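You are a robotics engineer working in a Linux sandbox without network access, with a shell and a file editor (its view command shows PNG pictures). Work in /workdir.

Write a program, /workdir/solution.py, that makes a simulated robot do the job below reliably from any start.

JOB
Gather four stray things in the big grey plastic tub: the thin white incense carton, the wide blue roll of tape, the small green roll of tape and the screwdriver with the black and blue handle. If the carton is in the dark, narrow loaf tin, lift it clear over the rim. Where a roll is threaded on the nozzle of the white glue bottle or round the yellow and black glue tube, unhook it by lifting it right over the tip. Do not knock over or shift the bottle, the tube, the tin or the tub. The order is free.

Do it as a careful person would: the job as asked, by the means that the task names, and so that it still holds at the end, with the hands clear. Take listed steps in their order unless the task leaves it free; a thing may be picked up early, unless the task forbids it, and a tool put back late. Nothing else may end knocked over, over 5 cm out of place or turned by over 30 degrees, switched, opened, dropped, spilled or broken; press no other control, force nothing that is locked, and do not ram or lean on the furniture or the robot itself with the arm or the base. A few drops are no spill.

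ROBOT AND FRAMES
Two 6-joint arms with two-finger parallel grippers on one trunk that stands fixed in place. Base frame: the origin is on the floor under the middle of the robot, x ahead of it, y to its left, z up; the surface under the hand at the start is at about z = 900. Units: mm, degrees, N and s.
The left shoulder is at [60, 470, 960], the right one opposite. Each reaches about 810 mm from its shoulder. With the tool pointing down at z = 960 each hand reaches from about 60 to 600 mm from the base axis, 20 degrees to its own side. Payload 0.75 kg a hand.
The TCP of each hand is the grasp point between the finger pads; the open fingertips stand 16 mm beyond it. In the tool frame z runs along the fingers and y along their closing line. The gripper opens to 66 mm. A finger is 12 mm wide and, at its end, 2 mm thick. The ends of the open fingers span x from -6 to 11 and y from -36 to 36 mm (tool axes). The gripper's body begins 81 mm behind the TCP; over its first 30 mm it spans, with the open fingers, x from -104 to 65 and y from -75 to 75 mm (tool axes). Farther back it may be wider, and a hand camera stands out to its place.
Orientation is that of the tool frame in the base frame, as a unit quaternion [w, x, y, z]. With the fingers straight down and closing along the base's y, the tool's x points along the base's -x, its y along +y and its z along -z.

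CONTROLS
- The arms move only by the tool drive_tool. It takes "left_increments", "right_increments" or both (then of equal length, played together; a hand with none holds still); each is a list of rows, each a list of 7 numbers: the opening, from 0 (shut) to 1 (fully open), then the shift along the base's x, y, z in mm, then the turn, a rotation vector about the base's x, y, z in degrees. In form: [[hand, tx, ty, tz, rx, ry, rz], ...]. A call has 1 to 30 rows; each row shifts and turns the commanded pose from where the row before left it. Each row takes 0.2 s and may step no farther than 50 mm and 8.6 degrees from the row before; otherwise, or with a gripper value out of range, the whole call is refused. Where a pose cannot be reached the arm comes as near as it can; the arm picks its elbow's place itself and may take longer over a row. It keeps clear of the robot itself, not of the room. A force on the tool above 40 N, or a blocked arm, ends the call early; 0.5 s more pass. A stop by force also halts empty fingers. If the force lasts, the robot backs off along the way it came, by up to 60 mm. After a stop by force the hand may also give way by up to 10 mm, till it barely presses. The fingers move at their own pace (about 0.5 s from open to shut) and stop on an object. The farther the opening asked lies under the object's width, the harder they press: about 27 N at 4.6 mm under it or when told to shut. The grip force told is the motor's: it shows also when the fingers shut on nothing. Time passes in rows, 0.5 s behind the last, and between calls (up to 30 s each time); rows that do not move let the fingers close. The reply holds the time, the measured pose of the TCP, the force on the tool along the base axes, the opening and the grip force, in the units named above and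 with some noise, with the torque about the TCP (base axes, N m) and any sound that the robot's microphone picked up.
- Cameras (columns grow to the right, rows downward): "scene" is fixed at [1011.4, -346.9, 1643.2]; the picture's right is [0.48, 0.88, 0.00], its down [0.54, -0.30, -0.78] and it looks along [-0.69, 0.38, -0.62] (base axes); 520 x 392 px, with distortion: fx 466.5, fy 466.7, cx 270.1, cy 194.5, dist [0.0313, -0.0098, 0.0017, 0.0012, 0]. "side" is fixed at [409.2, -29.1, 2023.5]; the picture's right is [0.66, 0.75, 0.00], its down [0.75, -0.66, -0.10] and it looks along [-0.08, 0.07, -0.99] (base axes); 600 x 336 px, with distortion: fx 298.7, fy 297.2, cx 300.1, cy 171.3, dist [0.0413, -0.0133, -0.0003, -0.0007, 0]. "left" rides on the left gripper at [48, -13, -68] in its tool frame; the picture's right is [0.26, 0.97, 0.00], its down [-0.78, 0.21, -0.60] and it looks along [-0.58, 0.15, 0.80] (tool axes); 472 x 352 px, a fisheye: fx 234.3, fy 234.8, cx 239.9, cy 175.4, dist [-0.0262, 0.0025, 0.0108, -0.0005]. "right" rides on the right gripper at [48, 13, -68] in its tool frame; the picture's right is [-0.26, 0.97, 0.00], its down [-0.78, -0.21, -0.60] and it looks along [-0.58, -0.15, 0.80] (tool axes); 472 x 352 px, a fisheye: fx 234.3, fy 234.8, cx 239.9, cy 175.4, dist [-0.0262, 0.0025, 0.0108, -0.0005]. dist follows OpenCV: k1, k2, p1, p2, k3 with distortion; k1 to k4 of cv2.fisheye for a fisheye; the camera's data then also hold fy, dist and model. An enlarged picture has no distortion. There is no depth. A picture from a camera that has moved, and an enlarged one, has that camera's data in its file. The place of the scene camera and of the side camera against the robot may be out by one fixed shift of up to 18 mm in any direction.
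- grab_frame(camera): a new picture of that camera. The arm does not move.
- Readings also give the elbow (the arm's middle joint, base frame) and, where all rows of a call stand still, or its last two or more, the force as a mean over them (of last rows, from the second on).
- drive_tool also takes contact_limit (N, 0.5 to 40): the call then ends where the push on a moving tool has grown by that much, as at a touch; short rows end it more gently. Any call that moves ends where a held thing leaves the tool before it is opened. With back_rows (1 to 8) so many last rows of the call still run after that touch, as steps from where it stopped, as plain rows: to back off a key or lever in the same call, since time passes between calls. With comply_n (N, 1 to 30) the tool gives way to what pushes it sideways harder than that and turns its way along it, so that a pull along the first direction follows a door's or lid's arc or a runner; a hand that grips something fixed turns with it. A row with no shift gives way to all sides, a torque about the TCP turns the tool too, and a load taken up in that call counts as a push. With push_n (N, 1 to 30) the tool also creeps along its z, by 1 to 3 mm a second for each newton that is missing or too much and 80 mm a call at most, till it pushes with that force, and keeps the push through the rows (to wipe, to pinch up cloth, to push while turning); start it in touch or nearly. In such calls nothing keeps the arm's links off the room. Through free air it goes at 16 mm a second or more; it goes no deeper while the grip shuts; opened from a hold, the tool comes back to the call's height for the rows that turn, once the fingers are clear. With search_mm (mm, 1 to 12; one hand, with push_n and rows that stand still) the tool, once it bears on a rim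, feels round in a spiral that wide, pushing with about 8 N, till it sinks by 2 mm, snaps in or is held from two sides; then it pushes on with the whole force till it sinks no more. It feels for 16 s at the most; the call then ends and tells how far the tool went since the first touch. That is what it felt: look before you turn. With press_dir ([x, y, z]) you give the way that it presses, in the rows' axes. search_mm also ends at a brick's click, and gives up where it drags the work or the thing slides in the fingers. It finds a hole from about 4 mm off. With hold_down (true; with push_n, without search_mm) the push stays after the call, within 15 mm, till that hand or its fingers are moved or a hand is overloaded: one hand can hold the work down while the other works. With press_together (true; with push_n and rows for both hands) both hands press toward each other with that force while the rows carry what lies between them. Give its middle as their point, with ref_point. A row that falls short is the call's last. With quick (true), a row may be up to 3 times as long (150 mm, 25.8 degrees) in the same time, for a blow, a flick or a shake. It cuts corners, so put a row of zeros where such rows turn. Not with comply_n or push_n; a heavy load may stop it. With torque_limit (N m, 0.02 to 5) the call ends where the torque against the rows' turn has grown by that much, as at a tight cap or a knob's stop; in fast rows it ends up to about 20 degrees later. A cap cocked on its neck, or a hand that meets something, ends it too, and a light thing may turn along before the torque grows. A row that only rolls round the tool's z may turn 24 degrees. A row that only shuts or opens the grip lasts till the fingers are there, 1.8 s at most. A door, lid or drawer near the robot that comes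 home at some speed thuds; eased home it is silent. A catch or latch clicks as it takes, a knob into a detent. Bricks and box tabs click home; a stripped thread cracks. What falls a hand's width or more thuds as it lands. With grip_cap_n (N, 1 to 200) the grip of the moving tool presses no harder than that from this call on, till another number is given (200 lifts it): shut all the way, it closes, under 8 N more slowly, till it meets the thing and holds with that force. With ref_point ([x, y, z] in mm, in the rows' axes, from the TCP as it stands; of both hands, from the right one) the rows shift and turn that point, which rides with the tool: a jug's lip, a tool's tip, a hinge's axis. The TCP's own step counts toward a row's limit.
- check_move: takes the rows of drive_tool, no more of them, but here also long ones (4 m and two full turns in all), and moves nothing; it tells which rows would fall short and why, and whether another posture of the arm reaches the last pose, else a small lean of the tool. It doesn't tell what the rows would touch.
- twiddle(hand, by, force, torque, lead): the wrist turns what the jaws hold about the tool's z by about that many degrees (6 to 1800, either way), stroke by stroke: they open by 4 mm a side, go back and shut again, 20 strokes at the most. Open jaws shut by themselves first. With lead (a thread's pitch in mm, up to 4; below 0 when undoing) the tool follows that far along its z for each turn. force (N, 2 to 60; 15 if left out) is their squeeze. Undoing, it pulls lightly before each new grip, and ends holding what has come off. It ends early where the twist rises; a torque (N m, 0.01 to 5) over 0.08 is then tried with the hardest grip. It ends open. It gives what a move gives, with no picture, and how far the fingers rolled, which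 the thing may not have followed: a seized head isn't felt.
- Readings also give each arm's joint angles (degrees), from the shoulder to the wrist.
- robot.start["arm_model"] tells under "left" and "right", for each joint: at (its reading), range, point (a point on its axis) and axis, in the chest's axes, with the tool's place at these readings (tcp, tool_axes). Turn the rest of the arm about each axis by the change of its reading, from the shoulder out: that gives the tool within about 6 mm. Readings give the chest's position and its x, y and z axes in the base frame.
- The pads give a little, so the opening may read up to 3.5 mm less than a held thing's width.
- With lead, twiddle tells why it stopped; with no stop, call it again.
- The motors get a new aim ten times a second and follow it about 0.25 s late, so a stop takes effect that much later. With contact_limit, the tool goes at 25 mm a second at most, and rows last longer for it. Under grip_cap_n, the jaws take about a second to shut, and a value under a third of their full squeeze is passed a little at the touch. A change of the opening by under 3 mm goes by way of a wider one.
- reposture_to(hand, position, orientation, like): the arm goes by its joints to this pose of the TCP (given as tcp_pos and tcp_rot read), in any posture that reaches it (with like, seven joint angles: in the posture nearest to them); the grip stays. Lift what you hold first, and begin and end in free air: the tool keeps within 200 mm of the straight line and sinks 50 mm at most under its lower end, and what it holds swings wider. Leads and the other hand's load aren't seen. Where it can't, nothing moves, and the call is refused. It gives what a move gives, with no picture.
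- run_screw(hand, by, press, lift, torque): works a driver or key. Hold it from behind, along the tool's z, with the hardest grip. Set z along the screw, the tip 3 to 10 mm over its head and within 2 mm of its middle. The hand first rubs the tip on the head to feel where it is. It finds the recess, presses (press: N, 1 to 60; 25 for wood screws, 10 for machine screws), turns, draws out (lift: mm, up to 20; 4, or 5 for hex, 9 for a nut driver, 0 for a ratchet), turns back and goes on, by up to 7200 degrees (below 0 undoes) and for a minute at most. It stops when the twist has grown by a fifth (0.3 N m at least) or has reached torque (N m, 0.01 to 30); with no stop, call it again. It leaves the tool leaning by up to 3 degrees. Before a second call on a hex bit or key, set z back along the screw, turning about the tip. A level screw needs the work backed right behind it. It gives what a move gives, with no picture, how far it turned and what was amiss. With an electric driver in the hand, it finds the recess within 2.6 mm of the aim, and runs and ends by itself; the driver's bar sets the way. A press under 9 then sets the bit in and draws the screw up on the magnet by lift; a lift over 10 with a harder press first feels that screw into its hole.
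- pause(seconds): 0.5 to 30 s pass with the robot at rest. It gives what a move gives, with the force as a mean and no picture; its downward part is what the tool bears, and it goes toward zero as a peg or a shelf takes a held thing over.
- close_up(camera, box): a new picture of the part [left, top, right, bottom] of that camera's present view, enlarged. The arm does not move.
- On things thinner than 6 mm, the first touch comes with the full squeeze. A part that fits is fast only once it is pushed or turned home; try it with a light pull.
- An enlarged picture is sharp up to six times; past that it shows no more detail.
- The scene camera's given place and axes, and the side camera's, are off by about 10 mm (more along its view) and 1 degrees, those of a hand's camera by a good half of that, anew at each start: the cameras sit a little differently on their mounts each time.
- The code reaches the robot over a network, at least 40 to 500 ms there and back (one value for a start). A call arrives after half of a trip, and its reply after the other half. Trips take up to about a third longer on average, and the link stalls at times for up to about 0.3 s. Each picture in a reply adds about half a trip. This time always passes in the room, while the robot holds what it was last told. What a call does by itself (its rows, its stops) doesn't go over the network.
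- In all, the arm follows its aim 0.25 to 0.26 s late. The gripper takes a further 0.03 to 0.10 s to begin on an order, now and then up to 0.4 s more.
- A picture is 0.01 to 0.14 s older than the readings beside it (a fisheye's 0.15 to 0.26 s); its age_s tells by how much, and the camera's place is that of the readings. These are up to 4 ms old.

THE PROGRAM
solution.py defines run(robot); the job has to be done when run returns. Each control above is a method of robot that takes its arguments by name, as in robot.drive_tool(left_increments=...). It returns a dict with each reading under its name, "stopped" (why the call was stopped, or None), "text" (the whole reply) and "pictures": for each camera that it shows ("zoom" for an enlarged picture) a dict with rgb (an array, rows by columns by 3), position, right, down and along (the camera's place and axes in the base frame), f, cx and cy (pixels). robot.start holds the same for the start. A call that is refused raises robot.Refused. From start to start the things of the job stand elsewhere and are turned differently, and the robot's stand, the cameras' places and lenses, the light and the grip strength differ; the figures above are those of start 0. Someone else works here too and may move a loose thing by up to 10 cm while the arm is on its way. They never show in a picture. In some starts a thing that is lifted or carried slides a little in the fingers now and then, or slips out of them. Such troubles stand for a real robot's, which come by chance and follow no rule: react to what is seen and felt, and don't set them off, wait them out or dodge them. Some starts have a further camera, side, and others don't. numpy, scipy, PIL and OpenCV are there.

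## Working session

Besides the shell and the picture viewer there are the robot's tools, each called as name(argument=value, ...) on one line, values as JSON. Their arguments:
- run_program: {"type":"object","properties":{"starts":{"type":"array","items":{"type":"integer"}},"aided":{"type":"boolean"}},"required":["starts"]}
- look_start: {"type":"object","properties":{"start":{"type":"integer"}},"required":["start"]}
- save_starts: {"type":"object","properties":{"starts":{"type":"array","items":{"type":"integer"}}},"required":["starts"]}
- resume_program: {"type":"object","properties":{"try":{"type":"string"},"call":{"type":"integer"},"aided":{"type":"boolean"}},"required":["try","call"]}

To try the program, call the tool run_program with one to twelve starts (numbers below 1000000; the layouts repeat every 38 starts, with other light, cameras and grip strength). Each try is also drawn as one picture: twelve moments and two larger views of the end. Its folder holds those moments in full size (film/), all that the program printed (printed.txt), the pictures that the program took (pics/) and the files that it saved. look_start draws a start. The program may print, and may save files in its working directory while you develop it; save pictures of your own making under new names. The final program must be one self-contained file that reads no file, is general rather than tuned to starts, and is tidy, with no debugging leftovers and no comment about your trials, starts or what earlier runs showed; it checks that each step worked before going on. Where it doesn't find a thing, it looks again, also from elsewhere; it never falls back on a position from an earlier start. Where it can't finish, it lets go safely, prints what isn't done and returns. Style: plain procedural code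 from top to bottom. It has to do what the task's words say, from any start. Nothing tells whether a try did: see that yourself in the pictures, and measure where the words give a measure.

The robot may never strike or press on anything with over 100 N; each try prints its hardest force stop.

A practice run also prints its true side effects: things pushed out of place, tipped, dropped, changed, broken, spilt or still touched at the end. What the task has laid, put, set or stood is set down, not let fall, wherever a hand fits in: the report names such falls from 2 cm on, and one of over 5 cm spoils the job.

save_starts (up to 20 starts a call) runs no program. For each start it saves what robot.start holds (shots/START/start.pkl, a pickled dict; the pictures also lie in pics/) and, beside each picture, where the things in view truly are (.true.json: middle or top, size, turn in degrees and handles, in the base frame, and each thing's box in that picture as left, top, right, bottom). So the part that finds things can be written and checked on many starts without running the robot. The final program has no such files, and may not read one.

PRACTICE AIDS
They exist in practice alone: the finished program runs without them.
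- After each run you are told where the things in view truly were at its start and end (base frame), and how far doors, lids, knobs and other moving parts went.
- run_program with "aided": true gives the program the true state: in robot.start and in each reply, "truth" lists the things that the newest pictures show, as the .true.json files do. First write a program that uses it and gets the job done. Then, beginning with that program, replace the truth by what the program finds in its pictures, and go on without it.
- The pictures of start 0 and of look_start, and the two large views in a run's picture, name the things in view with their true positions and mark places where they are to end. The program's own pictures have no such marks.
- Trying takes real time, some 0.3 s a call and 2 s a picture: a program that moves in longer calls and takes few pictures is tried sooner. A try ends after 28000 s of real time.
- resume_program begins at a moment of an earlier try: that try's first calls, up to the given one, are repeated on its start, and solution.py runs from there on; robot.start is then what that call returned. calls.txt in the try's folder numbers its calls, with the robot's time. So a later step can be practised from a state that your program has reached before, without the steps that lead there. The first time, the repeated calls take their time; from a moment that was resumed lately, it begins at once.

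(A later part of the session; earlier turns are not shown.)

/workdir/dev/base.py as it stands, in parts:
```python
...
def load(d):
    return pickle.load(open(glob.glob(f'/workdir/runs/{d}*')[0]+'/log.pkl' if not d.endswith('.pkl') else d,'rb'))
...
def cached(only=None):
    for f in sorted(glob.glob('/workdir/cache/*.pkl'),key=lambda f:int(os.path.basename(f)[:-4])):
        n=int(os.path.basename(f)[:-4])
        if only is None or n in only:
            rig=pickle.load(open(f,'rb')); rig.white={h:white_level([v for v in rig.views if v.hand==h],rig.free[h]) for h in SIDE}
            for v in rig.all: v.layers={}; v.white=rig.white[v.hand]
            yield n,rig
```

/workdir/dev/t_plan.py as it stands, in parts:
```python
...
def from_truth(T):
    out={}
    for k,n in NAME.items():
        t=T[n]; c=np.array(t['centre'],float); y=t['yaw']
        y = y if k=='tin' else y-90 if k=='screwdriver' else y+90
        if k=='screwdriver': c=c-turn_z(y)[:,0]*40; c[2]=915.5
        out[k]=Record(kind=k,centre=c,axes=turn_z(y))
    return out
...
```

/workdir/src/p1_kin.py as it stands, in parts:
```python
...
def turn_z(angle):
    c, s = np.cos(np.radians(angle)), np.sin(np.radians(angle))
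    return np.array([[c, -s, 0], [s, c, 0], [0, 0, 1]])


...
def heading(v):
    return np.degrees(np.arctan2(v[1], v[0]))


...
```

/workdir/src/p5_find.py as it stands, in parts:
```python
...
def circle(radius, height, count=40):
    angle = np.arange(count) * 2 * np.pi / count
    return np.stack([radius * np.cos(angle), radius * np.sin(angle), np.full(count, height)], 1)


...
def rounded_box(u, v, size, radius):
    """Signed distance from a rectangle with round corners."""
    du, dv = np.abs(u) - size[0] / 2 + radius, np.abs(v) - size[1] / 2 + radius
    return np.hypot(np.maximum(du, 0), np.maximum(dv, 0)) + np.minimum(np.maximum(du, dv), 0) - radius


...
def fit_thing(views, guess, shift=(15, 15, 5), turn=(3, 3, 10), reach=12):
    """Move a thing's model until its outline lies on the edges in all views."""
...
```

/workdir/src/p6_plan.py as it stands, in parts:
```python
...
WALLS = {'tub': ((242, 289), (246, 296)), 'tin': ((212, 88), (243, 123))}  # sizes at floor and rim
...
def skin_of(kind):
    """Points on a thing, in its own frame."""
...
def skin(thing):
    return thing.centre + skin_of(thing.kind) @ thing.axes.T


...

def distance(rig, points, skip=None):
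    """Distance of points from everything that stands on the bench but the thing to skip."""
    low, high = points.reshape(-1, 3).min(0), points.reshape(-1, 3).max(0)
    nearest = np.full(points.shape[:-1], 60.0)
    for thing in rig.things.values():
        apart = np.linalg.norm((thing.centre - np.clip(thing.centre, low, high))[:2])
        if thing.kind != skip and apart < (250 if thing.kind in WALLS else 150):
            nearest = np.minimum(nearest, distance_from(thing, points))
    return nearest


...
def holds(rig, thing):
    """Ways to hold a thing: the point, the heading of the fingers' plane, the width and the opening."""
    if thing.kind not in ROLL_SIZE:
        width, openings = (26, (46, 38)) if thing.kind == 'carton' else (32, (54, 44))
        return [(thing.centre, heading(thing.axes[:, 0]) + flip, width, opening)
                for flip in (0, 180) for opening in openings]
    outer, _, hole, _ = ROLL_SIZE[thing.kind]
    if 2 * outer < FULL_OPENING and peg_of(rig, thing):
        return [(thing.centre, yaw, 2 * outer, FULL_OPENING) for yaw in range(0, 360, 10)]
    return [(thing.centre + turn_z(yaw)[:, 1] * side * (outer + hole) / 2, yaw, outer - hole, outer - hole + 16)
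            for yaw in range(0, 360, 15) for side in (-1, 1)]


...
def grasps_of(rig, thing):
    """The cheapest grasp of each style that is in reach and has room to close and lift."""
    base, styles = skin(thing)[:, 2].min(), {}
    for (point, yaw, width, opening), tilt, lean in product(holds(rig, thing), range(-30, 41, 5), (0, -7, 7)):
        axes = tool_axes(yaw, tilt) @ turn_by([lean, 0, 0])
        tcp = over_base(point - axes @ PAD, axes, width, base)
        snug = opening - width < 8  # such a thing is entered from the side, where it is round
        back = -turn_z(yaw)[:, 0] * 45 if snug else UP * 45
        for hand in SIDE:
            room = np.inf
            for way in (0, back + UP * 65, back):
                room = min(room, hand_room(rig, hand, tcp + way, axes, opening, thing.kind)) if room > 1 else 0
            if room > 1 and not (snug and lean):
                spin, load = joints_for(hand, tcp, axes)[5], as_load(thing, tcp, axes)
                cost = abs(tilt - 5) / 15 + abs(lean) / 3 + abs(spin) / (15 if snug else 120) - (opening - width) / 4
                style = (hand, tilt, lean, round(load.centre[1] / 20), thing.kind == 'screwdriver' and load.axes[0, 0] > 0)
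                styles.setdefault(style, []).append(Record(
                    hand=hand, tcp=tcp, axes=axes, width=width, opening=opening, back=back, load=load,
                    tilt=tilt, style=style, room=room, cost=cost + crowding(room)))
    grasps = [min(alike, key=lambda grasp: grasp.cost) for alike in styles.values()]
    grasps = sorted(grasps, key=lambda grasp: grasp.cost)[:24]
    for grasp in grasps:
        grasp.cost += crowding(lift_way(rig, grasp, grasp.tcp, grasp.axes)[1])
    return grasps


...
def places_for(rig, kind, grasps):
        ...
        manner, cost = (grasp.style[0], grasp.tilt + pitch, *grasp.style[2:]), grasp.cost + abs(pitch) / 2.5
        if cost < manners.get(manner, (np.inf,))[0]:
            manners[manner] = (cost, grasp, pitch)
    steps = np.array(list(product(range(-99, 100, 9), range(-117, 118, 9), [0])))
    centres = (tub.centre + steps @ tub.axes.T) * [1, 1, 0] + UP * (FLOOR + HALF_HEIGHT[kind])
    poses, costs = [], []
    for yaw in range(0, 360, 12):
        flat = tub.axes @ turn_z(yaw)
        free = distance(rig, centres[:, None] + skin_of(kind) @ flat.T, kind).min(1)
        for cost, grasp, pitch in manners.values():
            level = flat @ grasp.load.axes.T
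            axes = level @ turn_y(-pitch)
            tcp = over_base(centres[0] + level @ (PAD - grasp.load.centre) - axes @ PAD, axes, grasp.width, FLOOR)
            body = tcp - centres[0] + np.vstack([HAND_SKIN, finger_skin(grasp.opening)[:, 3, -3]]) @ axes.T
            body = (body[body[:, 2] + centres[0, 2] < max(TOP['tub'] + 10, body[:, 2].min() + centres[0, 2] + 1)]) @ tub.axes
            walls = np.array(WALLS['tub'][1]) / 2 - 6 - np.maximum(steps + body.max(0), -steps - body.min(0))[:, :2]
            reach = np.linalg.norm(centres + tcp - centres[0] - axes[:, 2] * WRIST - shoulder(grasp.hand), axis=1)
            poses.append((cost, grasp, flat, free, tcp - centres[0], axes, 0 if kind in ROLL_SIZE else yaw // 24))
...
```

View /workdir/view/a.png

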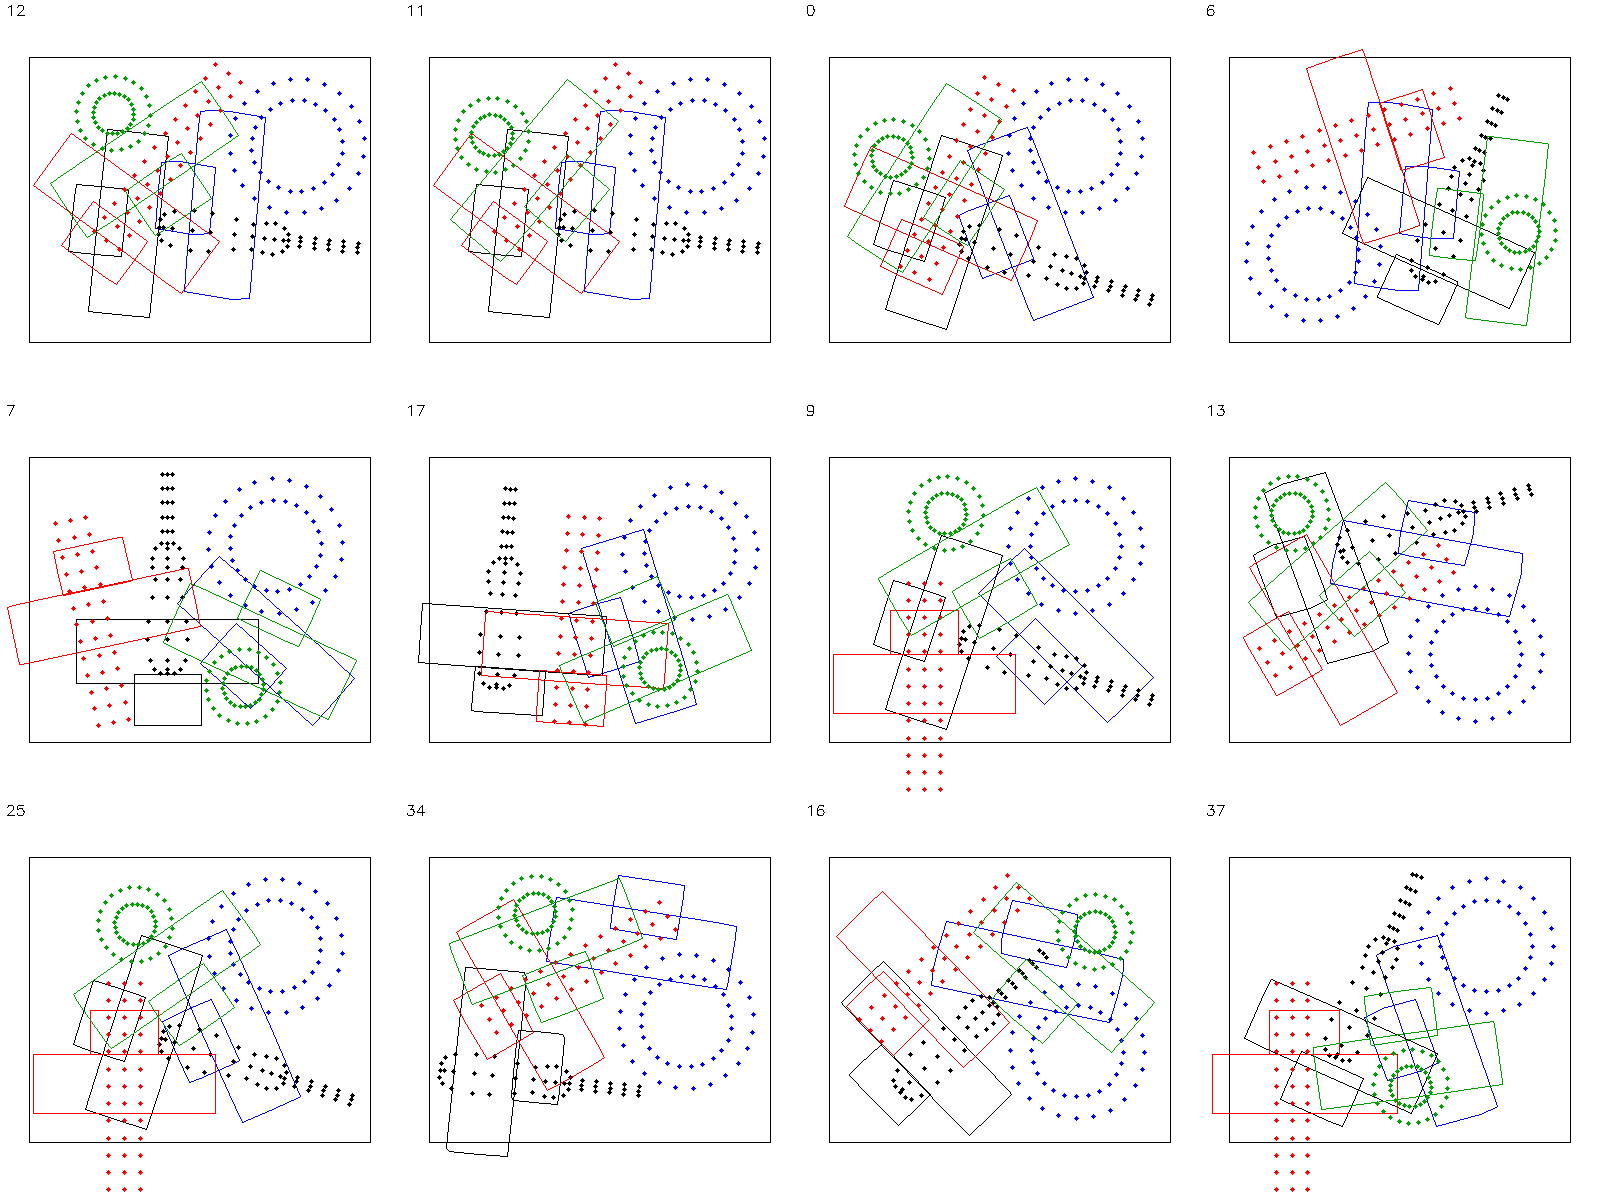

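```bash
cd /workdir; python - <<'E'
s=open('src/p6_plan.py').read()
s=s.replace('''        width, openings = (26, (46, 38)) if thing.kind == 'carton' else (32, (54, 44))
        return [(thing.centre, heading(thing.axes[:, 0]) + flip, width, opening)
                for flip in (0, 180) for opening in openings]''','''        width, openings, offsets = (26, (46, 38), (0, -30, 30)) if thing.kind == 'carton' else (32, (54, 44), (0,))
        return [(thing.centre + thing.axes[:, 0] * offset, heading(thing.axes[:, 0]) + flip, width, opening)
                for offset in offsets for flip in (0, 180) for opening in openings]''')
s=s.replace('''                style = (hand, tilt, lean, round(load.centre[1] / 20), thing.kind == 'screwdriver' and load.axes[0, 0] > 0)
''','''                aside = np.round((thing.centre - point) @ turn_z(yaw) / 30)
                cost += 3 * abs(aside[0])
                style = (hand, tilt, lean, *aside, thing.kind == 'screwdriver' and load.axes[0, 0] > 0)
''')
s=s.replace("key=lambda grasp: grasp.cost)[:24]","key=lambda grasp: grasp.cost)[:40]")
s=s.replace('''        free = distance(rig, centres[:, None] + skin_of(kind) @ flat.T, kind).min(1)
''','''        points = centres[:, None] + skin_of(kind) @ flat.T
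        free = np.minimum(distance(rig, points, kind), depth_in(tub, points)).min(1)
''')
s=s.replace('''def distance(rig, points''','''def depth_in(tub, points):
    """How far points lie within the outline of the tub's floor."""
    u, v, _ = np.moveaxis((points - tub.centre) @ tub.axes, -1, 0)
    return -rounded_box(u, v, WALLS['tub'][0], 14) - 2


def distance(rig, points''')
open('src/p6_plan.py','w').write(s)
E
export OMP_NUM_THREADS=1 OPENBLAS_NUM_THREADS=1; (timeout 550 python dev/t_plan.py view/a.png 12 11 0 6 7 17 9 13 25 34 16 37 & timeout 550 python dev/t_plan.py view/b.png 1 2 5 10 18 22 28 30 32 35 14 29; wait) | sort -n
```

```text
 0 bl r y  75 t 40> 40 l 0 o34 r11/12/15 n 70 | sc l y  18 t 20> 20 l 7 o54 r20/18/13 n300 | ca l y-177 t 15> 15 l 0 o38 r10/18/10 n300 | gr r y  20 t 25> 25 l 0 o66 r10/18/11 n129 15s 
 1 bl r y  45 t 40> 40 l-7 o34 r14/13/17 n 70 | sc l y-162 t 10> 10 l 0 o54 r20/18/14 n300 | ca l y  -0 t  5>  5 l 0 o38 r13/18/13 n300 | gr r y  20 t 15> 15 l 0 o66 r10/18/12 n129 15s 
 2 bl r y  60 t 35> 30 l-7 o34 r14/15/14 n 70 | sc l y  18 t  0> -0 l 0 o54 r20/18/13 n300 | ca l y   5 t  5>  5 l 0 o38 r12/18/13 n300 | gr r y  30 t 20> 20 l 0 o66 r10/18/12 n128 15s 
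 5 bl r y  30 t 35> 30 l-7 o34 r 9/10/14 n 70 | sc l y  18 t  0> -0 l 7 o54 r20/18/13 n300 | ca l y  -0 t  5>  5 l 0 o38 r13/18/13 n300 | gr r y  20 t  5>  5 l 0 o66 r10/18/15 n126 13s 
 6 bl r y  45 t 40> 40 l-7 o34 r12/13/14 n 70 | sc l y  18 t 10> 10 l 0 o54 r20/18/15 n300 | ca l y  -1 t  0> -0 l 7 o38 r 7/18/10 n300 | gr r y  20 t  5>  5 l 0 o66 r10/18/16 n129 14s 
 7 bl r y  90 t 40> 40 l 0 o34 r12/13/16 n 70 | sc l y-162 t-15> -5 l 7 o54 r20/18/13 n300 | ca l y  -0 t 15> 15 l 0 o38 r12/18/12 n300 | gr r y  30 t 20> 20 l 0 o66 r10/18/12 n115 14s 
 9 bl r y  60 t 35> 20 l-7 o34 r14/15/14 n 70 | sc l y  18 t 40> 40 l-7 o54 r20/18/14 n171 | ca l y  -0 t 15> 20 l 0 o38 r12/18/10 n283 | gr r y  20 t 35> 40 l 0 o66 r10/18/ 7 n125 14s 
10 bl r y  75 t 40> 40 l 0 o34 r11/12/16 n 70 | sc l y-162 t -5> -5 l 7 o54 r20/18/11 n300 | ca l y  -0 t 15> 20 l 0 o38 r12/18/15 n300 | gr r y  20 t  5>  5 l 0 o66 r10/18/18 n128 14s 
11 bl r y  45 t 40> 40 l-7 o34 r14/13/ 5 n 70 | sc l y  18 t 40> 45 l-7 o54 r20/18/10 n 55 | ca l y -10 t 20> 40 l 0 o38 r 9/18/ 5 n 66 | gr r y  10 t 30> 30 l 0 o66 r10/18/13 n129 12s 
12 bl r y  45 t 40> 40 l-7 o34 r14/13/ 5 n 70 | sc l y  18 t 40> 45 l-7 o54 r20/18/10 n 55 | ca l y  -0 t 20> 40 l 0 o38 r 9/18/ 5 n 51 | gr r y  10 t 30> 30 l 0 o66 r10/18/14 n130 12s 
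13 bl r y  45 t 40> 40 l-7 o34 r14/13/17 n 70 | sc l y  18 t 40> 40 l-7 o54 r20/18/14 n134 | ca l y  -0 t 15> 20 l 0 o38 r12/18/ 7 n214 | gr r y  10 t 20> 20 l 0 o66 r10/18/16 n129 13s 
14 bl r y  90 t 40> 40 l 0 o34 r12/13/10 n 70 | sc l y  18 t 25> 25 l 0 o54 r20/18/10 n300 | ca l y  -0 t 10> 10 l 0 o38 r12/18/12 n300 | gr r y  30 t 25> 25 l 0 o66 r10/18/11 n130 22s 
16 bl r y  30 t 35> 35 l-7 o34 r10/10/20 n 70 | sc l y  18 t 10> 10 l 7 o54 r20/18/13 n300 | ca l y  -0 t 15> 15 l 0 o38 r12/18/12 n300 | gr r y  10 t 30> 30 l 0 o66 r10/18/13 n129 18s 
17 bl r y  75 t 40> 40 l 0 o34 r11/12/14 n 70 | sc l y  18 t  0> -0 l-7 o54 r20/18/12 n300 | ca l y  -0 t 15> 15 l 0 o38 r12/18/14 n300 | gr r y  20 t  5>  5 l 0 o66 r10/18/14 n129 16s 
18 bl r y  90 t 40> 40 l 0 o34 r12/14/16 n 70 | sc l y-162 t-15> -5 l 7 o54 r20/18/13 n300 | ca l y   3 t 15> 15 l 0 o38 r11/18/12 n300 | gr r y  20 t 25> 15 l 0 o66 r10/18/15 n114 13s 
22 bl r y  45 t 35> 35 l-7 o34 r12/12/14 n 70 | sc l y  18 t 20> 20 l 7 o54 r20/18/13 n300 | ca l y  -0 t 15> 15 l 0 o38 r12/18/12 n300 | gr r y  10 t 30> 30 l 0 o66 r10/18/13 n129 14s 
25 bl r y  90 t 40> 25 l 0 o34 r12/13/16 n 70 | sc l y  18 t 40> 40 l-7 o54 r20/18/14 n171 | ca l y   6 t 15> 20 l 0 o38 r11/18/10 n300 | gr r y  20 t 35> 35 l 0 o66 r10/18/ 9 n126 14s 
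28 bl r y  75 t 40> 40 l 0 o34 r11/12/14 n 70 | sc l y  18 t 15> 15 l 0 o54 r20/18/16 n300 | ca l y  -0 t 10> 10 l 0 o38 r10/18/12 n300 | gr r y  30 t 30> 30 l 0 o66 r10/18/ 8 n127 15s 
29 bl r y  30 t 35> 30 l-7 o34 r 9/10/ 8 n 70 | sc l y  18 t 40> 40 l-7 o54 r20/18/14 n171 | ca l y  -0 t 15> 20 l 0 o38 r12/18/11 n283 | gr r y  10 t 40> 40 l 0 o66 r10/18/ 6 n124 17s 
30 bl r y  75 t 40> 40 l 0 o34 r11/12/15 n 70 | sc l y  18 t 20> 20 l 7 o54 r20/18/13 n300 | ca l y  -0 t 15> 15 l 0 o38 r12/18/10 n300 | gr r y  20 t 30> 30 l 0 o66 r10/18/14 n129 16s 
32 bl r y  30 t 35> 30 l-7 o34 r11/10/14 n 70 | sc l y  18 t  0> -0 l 7 o54 r20/18/12 n300 | ca l y  -4 t  5>  5 l 0 o38 r12/18/13 n300 | gr r y  20 t  5>  5 l 0 o66 r10/18/18 n127 13s 
34 bl r y  75 t 40> 40 l 0 o34 r11/12/17 n 70 | sc l y  18 t 40> 40 l-7 o54 r20/18/14 n134 | ca l y  -9 t 15> 20 l 0 o38 r11/18/ 7 n204 | gr r y  20 t 20> 20 l 0 o66 r10/18/13 n129 14s 
35 bl r y  45 t 40> 40 l-7 o34 r14/13/20 n 70 | sc l y  18 t  0> -0 l 7 o54 r20/18/12 n300 | ca l y  -5 t  5>  5 l 0 o38 r12/18/14 n300 | gr r y  20 t  5>  5 l 0 o66 r10/18/14 n130 14s 
37 bl r y  45 t 40> 40 l-7 o34 r14/13/14 n 70 | sc l y  18 t 35> 35 l 0 o54 r20/18/ 9 n171 | ca l y-179 t -5> -5 l-7 o38 r 6/18/ 8 n272 | gr r y  20 t 10> 10 l 0 o66 r10/18/16 n128 20s 
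```

View /workdir/view/a.png

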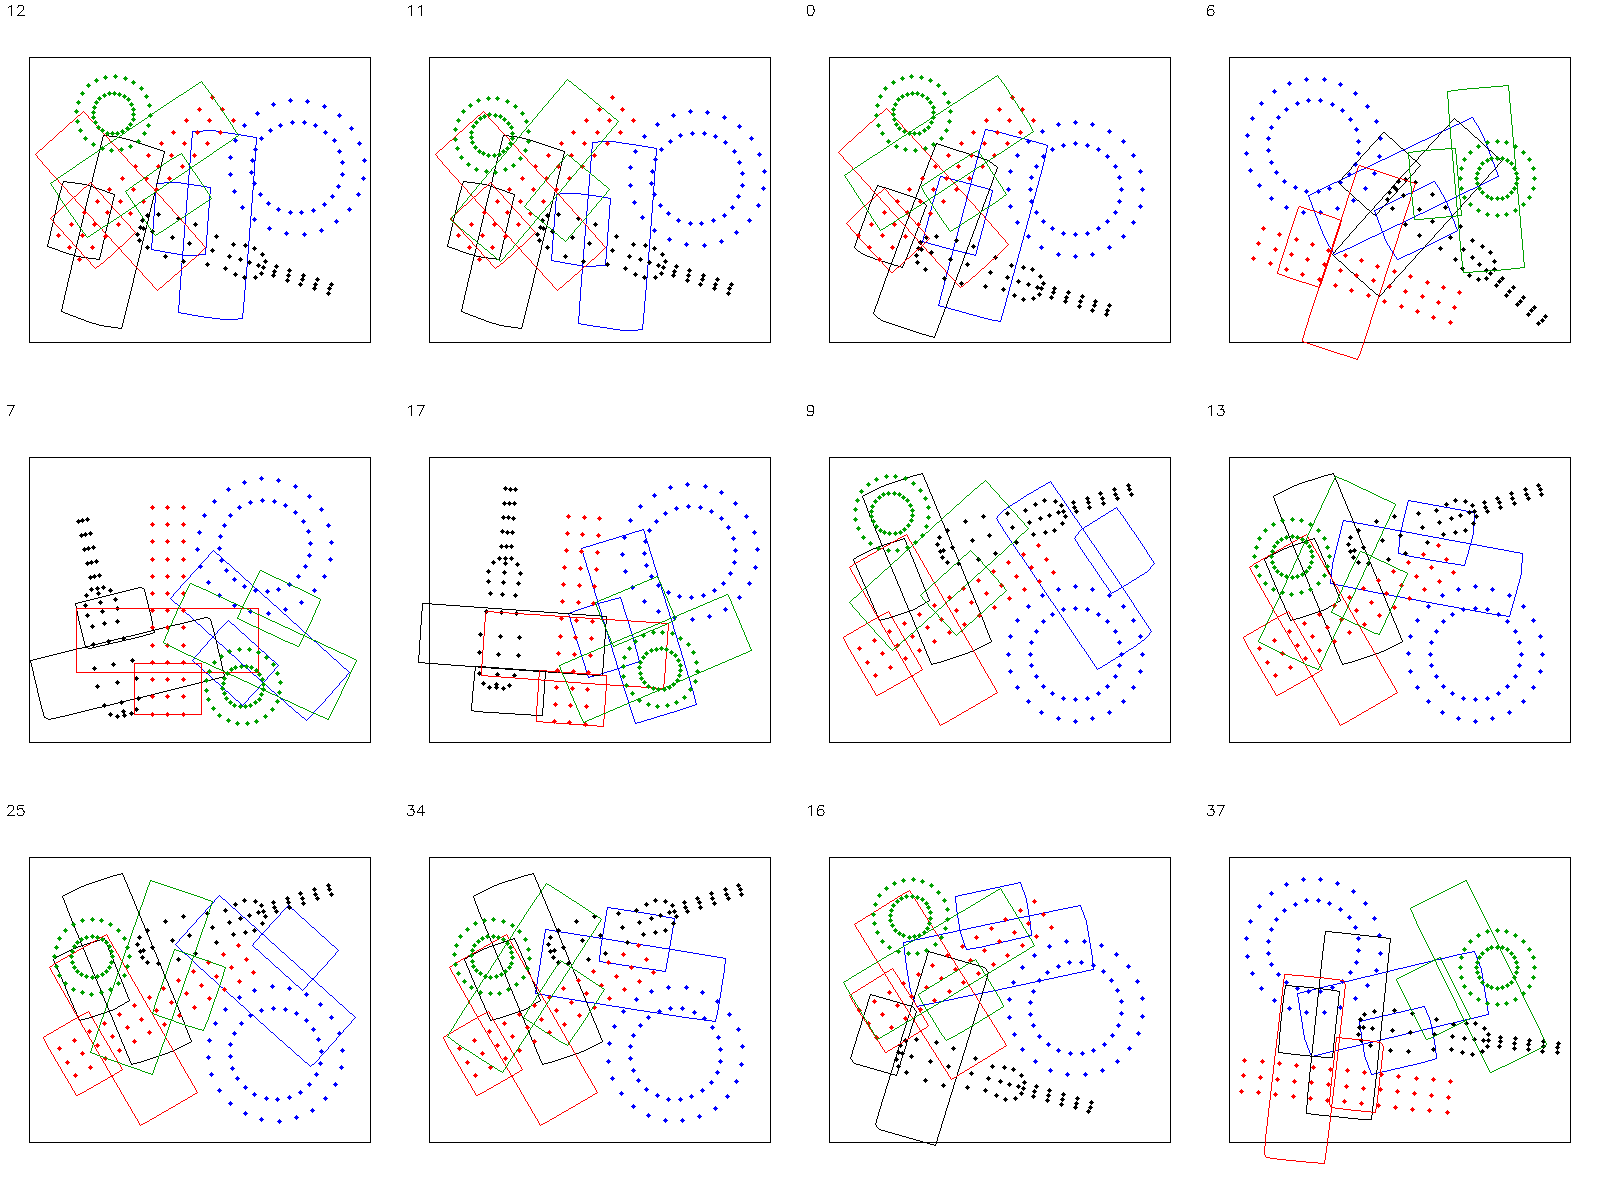

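```bash
cd /workdir; cat > /tmp/d.py <<'E'
exec(open('/workdir/dev/t_plan.py').read().split("if __name__")[0])
tiles=[]
for n,rig in cached():
    P=rig.points; T=from_truth(rig.truth); V=rig.views
    near=P[(P[:,2]>885)&(P[:,2]<925)&(P[:,0]>200)&(P[:,0]<900)&(abs(P[:,1])<700)]
    fits={k:fit_thing(V,T[k]) for k in LAYER}
    print(n,len(P),len(near),'z pct',np.percentile(near[:,2],[10,25,50]),'fit dz',np.array([fits[k].centre[2]-T[k].centre[2] for k in LAYER]), rig.errors['left'][[1,2,4]],rig.errors['right'][[1,2,4]])
    if len(tiles)<4:
        im=np.full((700,1400//2,3),255,np.uint8)
        for p in P[P[:,2]>880]:
            c=cv2.applyColorMap(np.uint8([[np.clip((p[2]-900)*2,0,255)]]),cv2.COLORMAP_JET)[0,0]
            cv2.circle(im,(int(350-p[1]/2),int(600-p[0]/2)),2,c.tolist(),-1)
        for k in LAYER:
            for p in skin(T[k]): cv2.circle(im,(int(350-p[1]/2),int(600-p[0]/2)),1,(0,0,0),-1)
        tiles.append(im)
cv2.imwrite('view/a.png',np.vstack([np.hstack(tiles[:2]),np.hstack(tiles[2:])]))
E
python /tmp/d.py
```

```text
0 362 92 z pct [904.19 909.04 915.35] fit dz [6.5  5.47 5.2  4.65] [-0.17 -0.36  0.71] [-0.36  0.    0.83]
2 376 133 z pct [900.16 904.49 913.75] fit dz [2.2  1.73 2.19 0.96] [-0.25  0.32 -1.22] [-0.12  0.15  1.45]
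4 372 139 z pct [900.16 904.95 913.55] fit dz [ 3.6   0.48  2.16 -2.23] [0.36 0.08 0.91] [ 0.22 -0.08 -1.36]
7 309 89 z pct [900.65 905.14 914.53] fit dz [0.95 0.83 1.29 0.84] [-0.07  0.02 -0.33] [0.11 0.07 0.82]
10 351 87 z pct [904.34 908.06 914.28] fit dz [8.16 4.82 5.15 3.88] [ 0.12 -0.7   1.92] [-0.37  0.06  0.61]
11 269 64 z pct [901.54 904.09 908.86] fit dz [7.58 2.81 3.03 2.07] [-0.03 -0.15  0.29] [-0.09 -0.02 -0.34]
12 298 79 z pct [901.3  905.78 909.51] fit dz [6.82 2.48 2.76 2.45] [ 0.14 -0.57  1.51] [ 0.25 -0.65  0.64]
16 348 95 z pct [905.22 908.46 911.43] fit dz [6.35 4.63 5.02 4.64] [-0.09 -0.36  2.25] [-0.33 -0.11 -0.3 ]
17 365 107 z pct [906.12 909.23 914.27] fit dz [9.68 5.64 5.78 4.69] [-0.19 -0.64  0.69] [-0.24 -0.72 -2.43]
18 299 80 z pct [900.36 903.89 910.6 ] fit dz [3.89 0.52 1.2  0.13] [ 0.28 -0.41  0.82] [ 0.4  -0.21 -0.13]
22 397 115 z pct [901.78 905.28 912.77] fit dz [6.86 1.51 3.02 3.59] [ 0.28 -0.61  1.07] [ 0.36 -0.57  0.16]
28 344 100 z pct [902.82 905.45 913.77] fit dz [2.93 1.17 1.83 1.62] [ 0.28 -0.46 -0.56] [0.05 0.13 0.44]
34 322 91 z pct [901.4  905.26 909.21] fit dz [6.31 3.51 4.41 1.7 ] [ 0.22 -0.6  -0.96] [ 0.11 -0.57  0.02]
37 299 69 z pct [902.48 908.04 913.21] fit dz [7.46 1.98 2.12 2.89] [-0.01 -0.43  1.04] [ 0.04 -0.18  0.48]
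```

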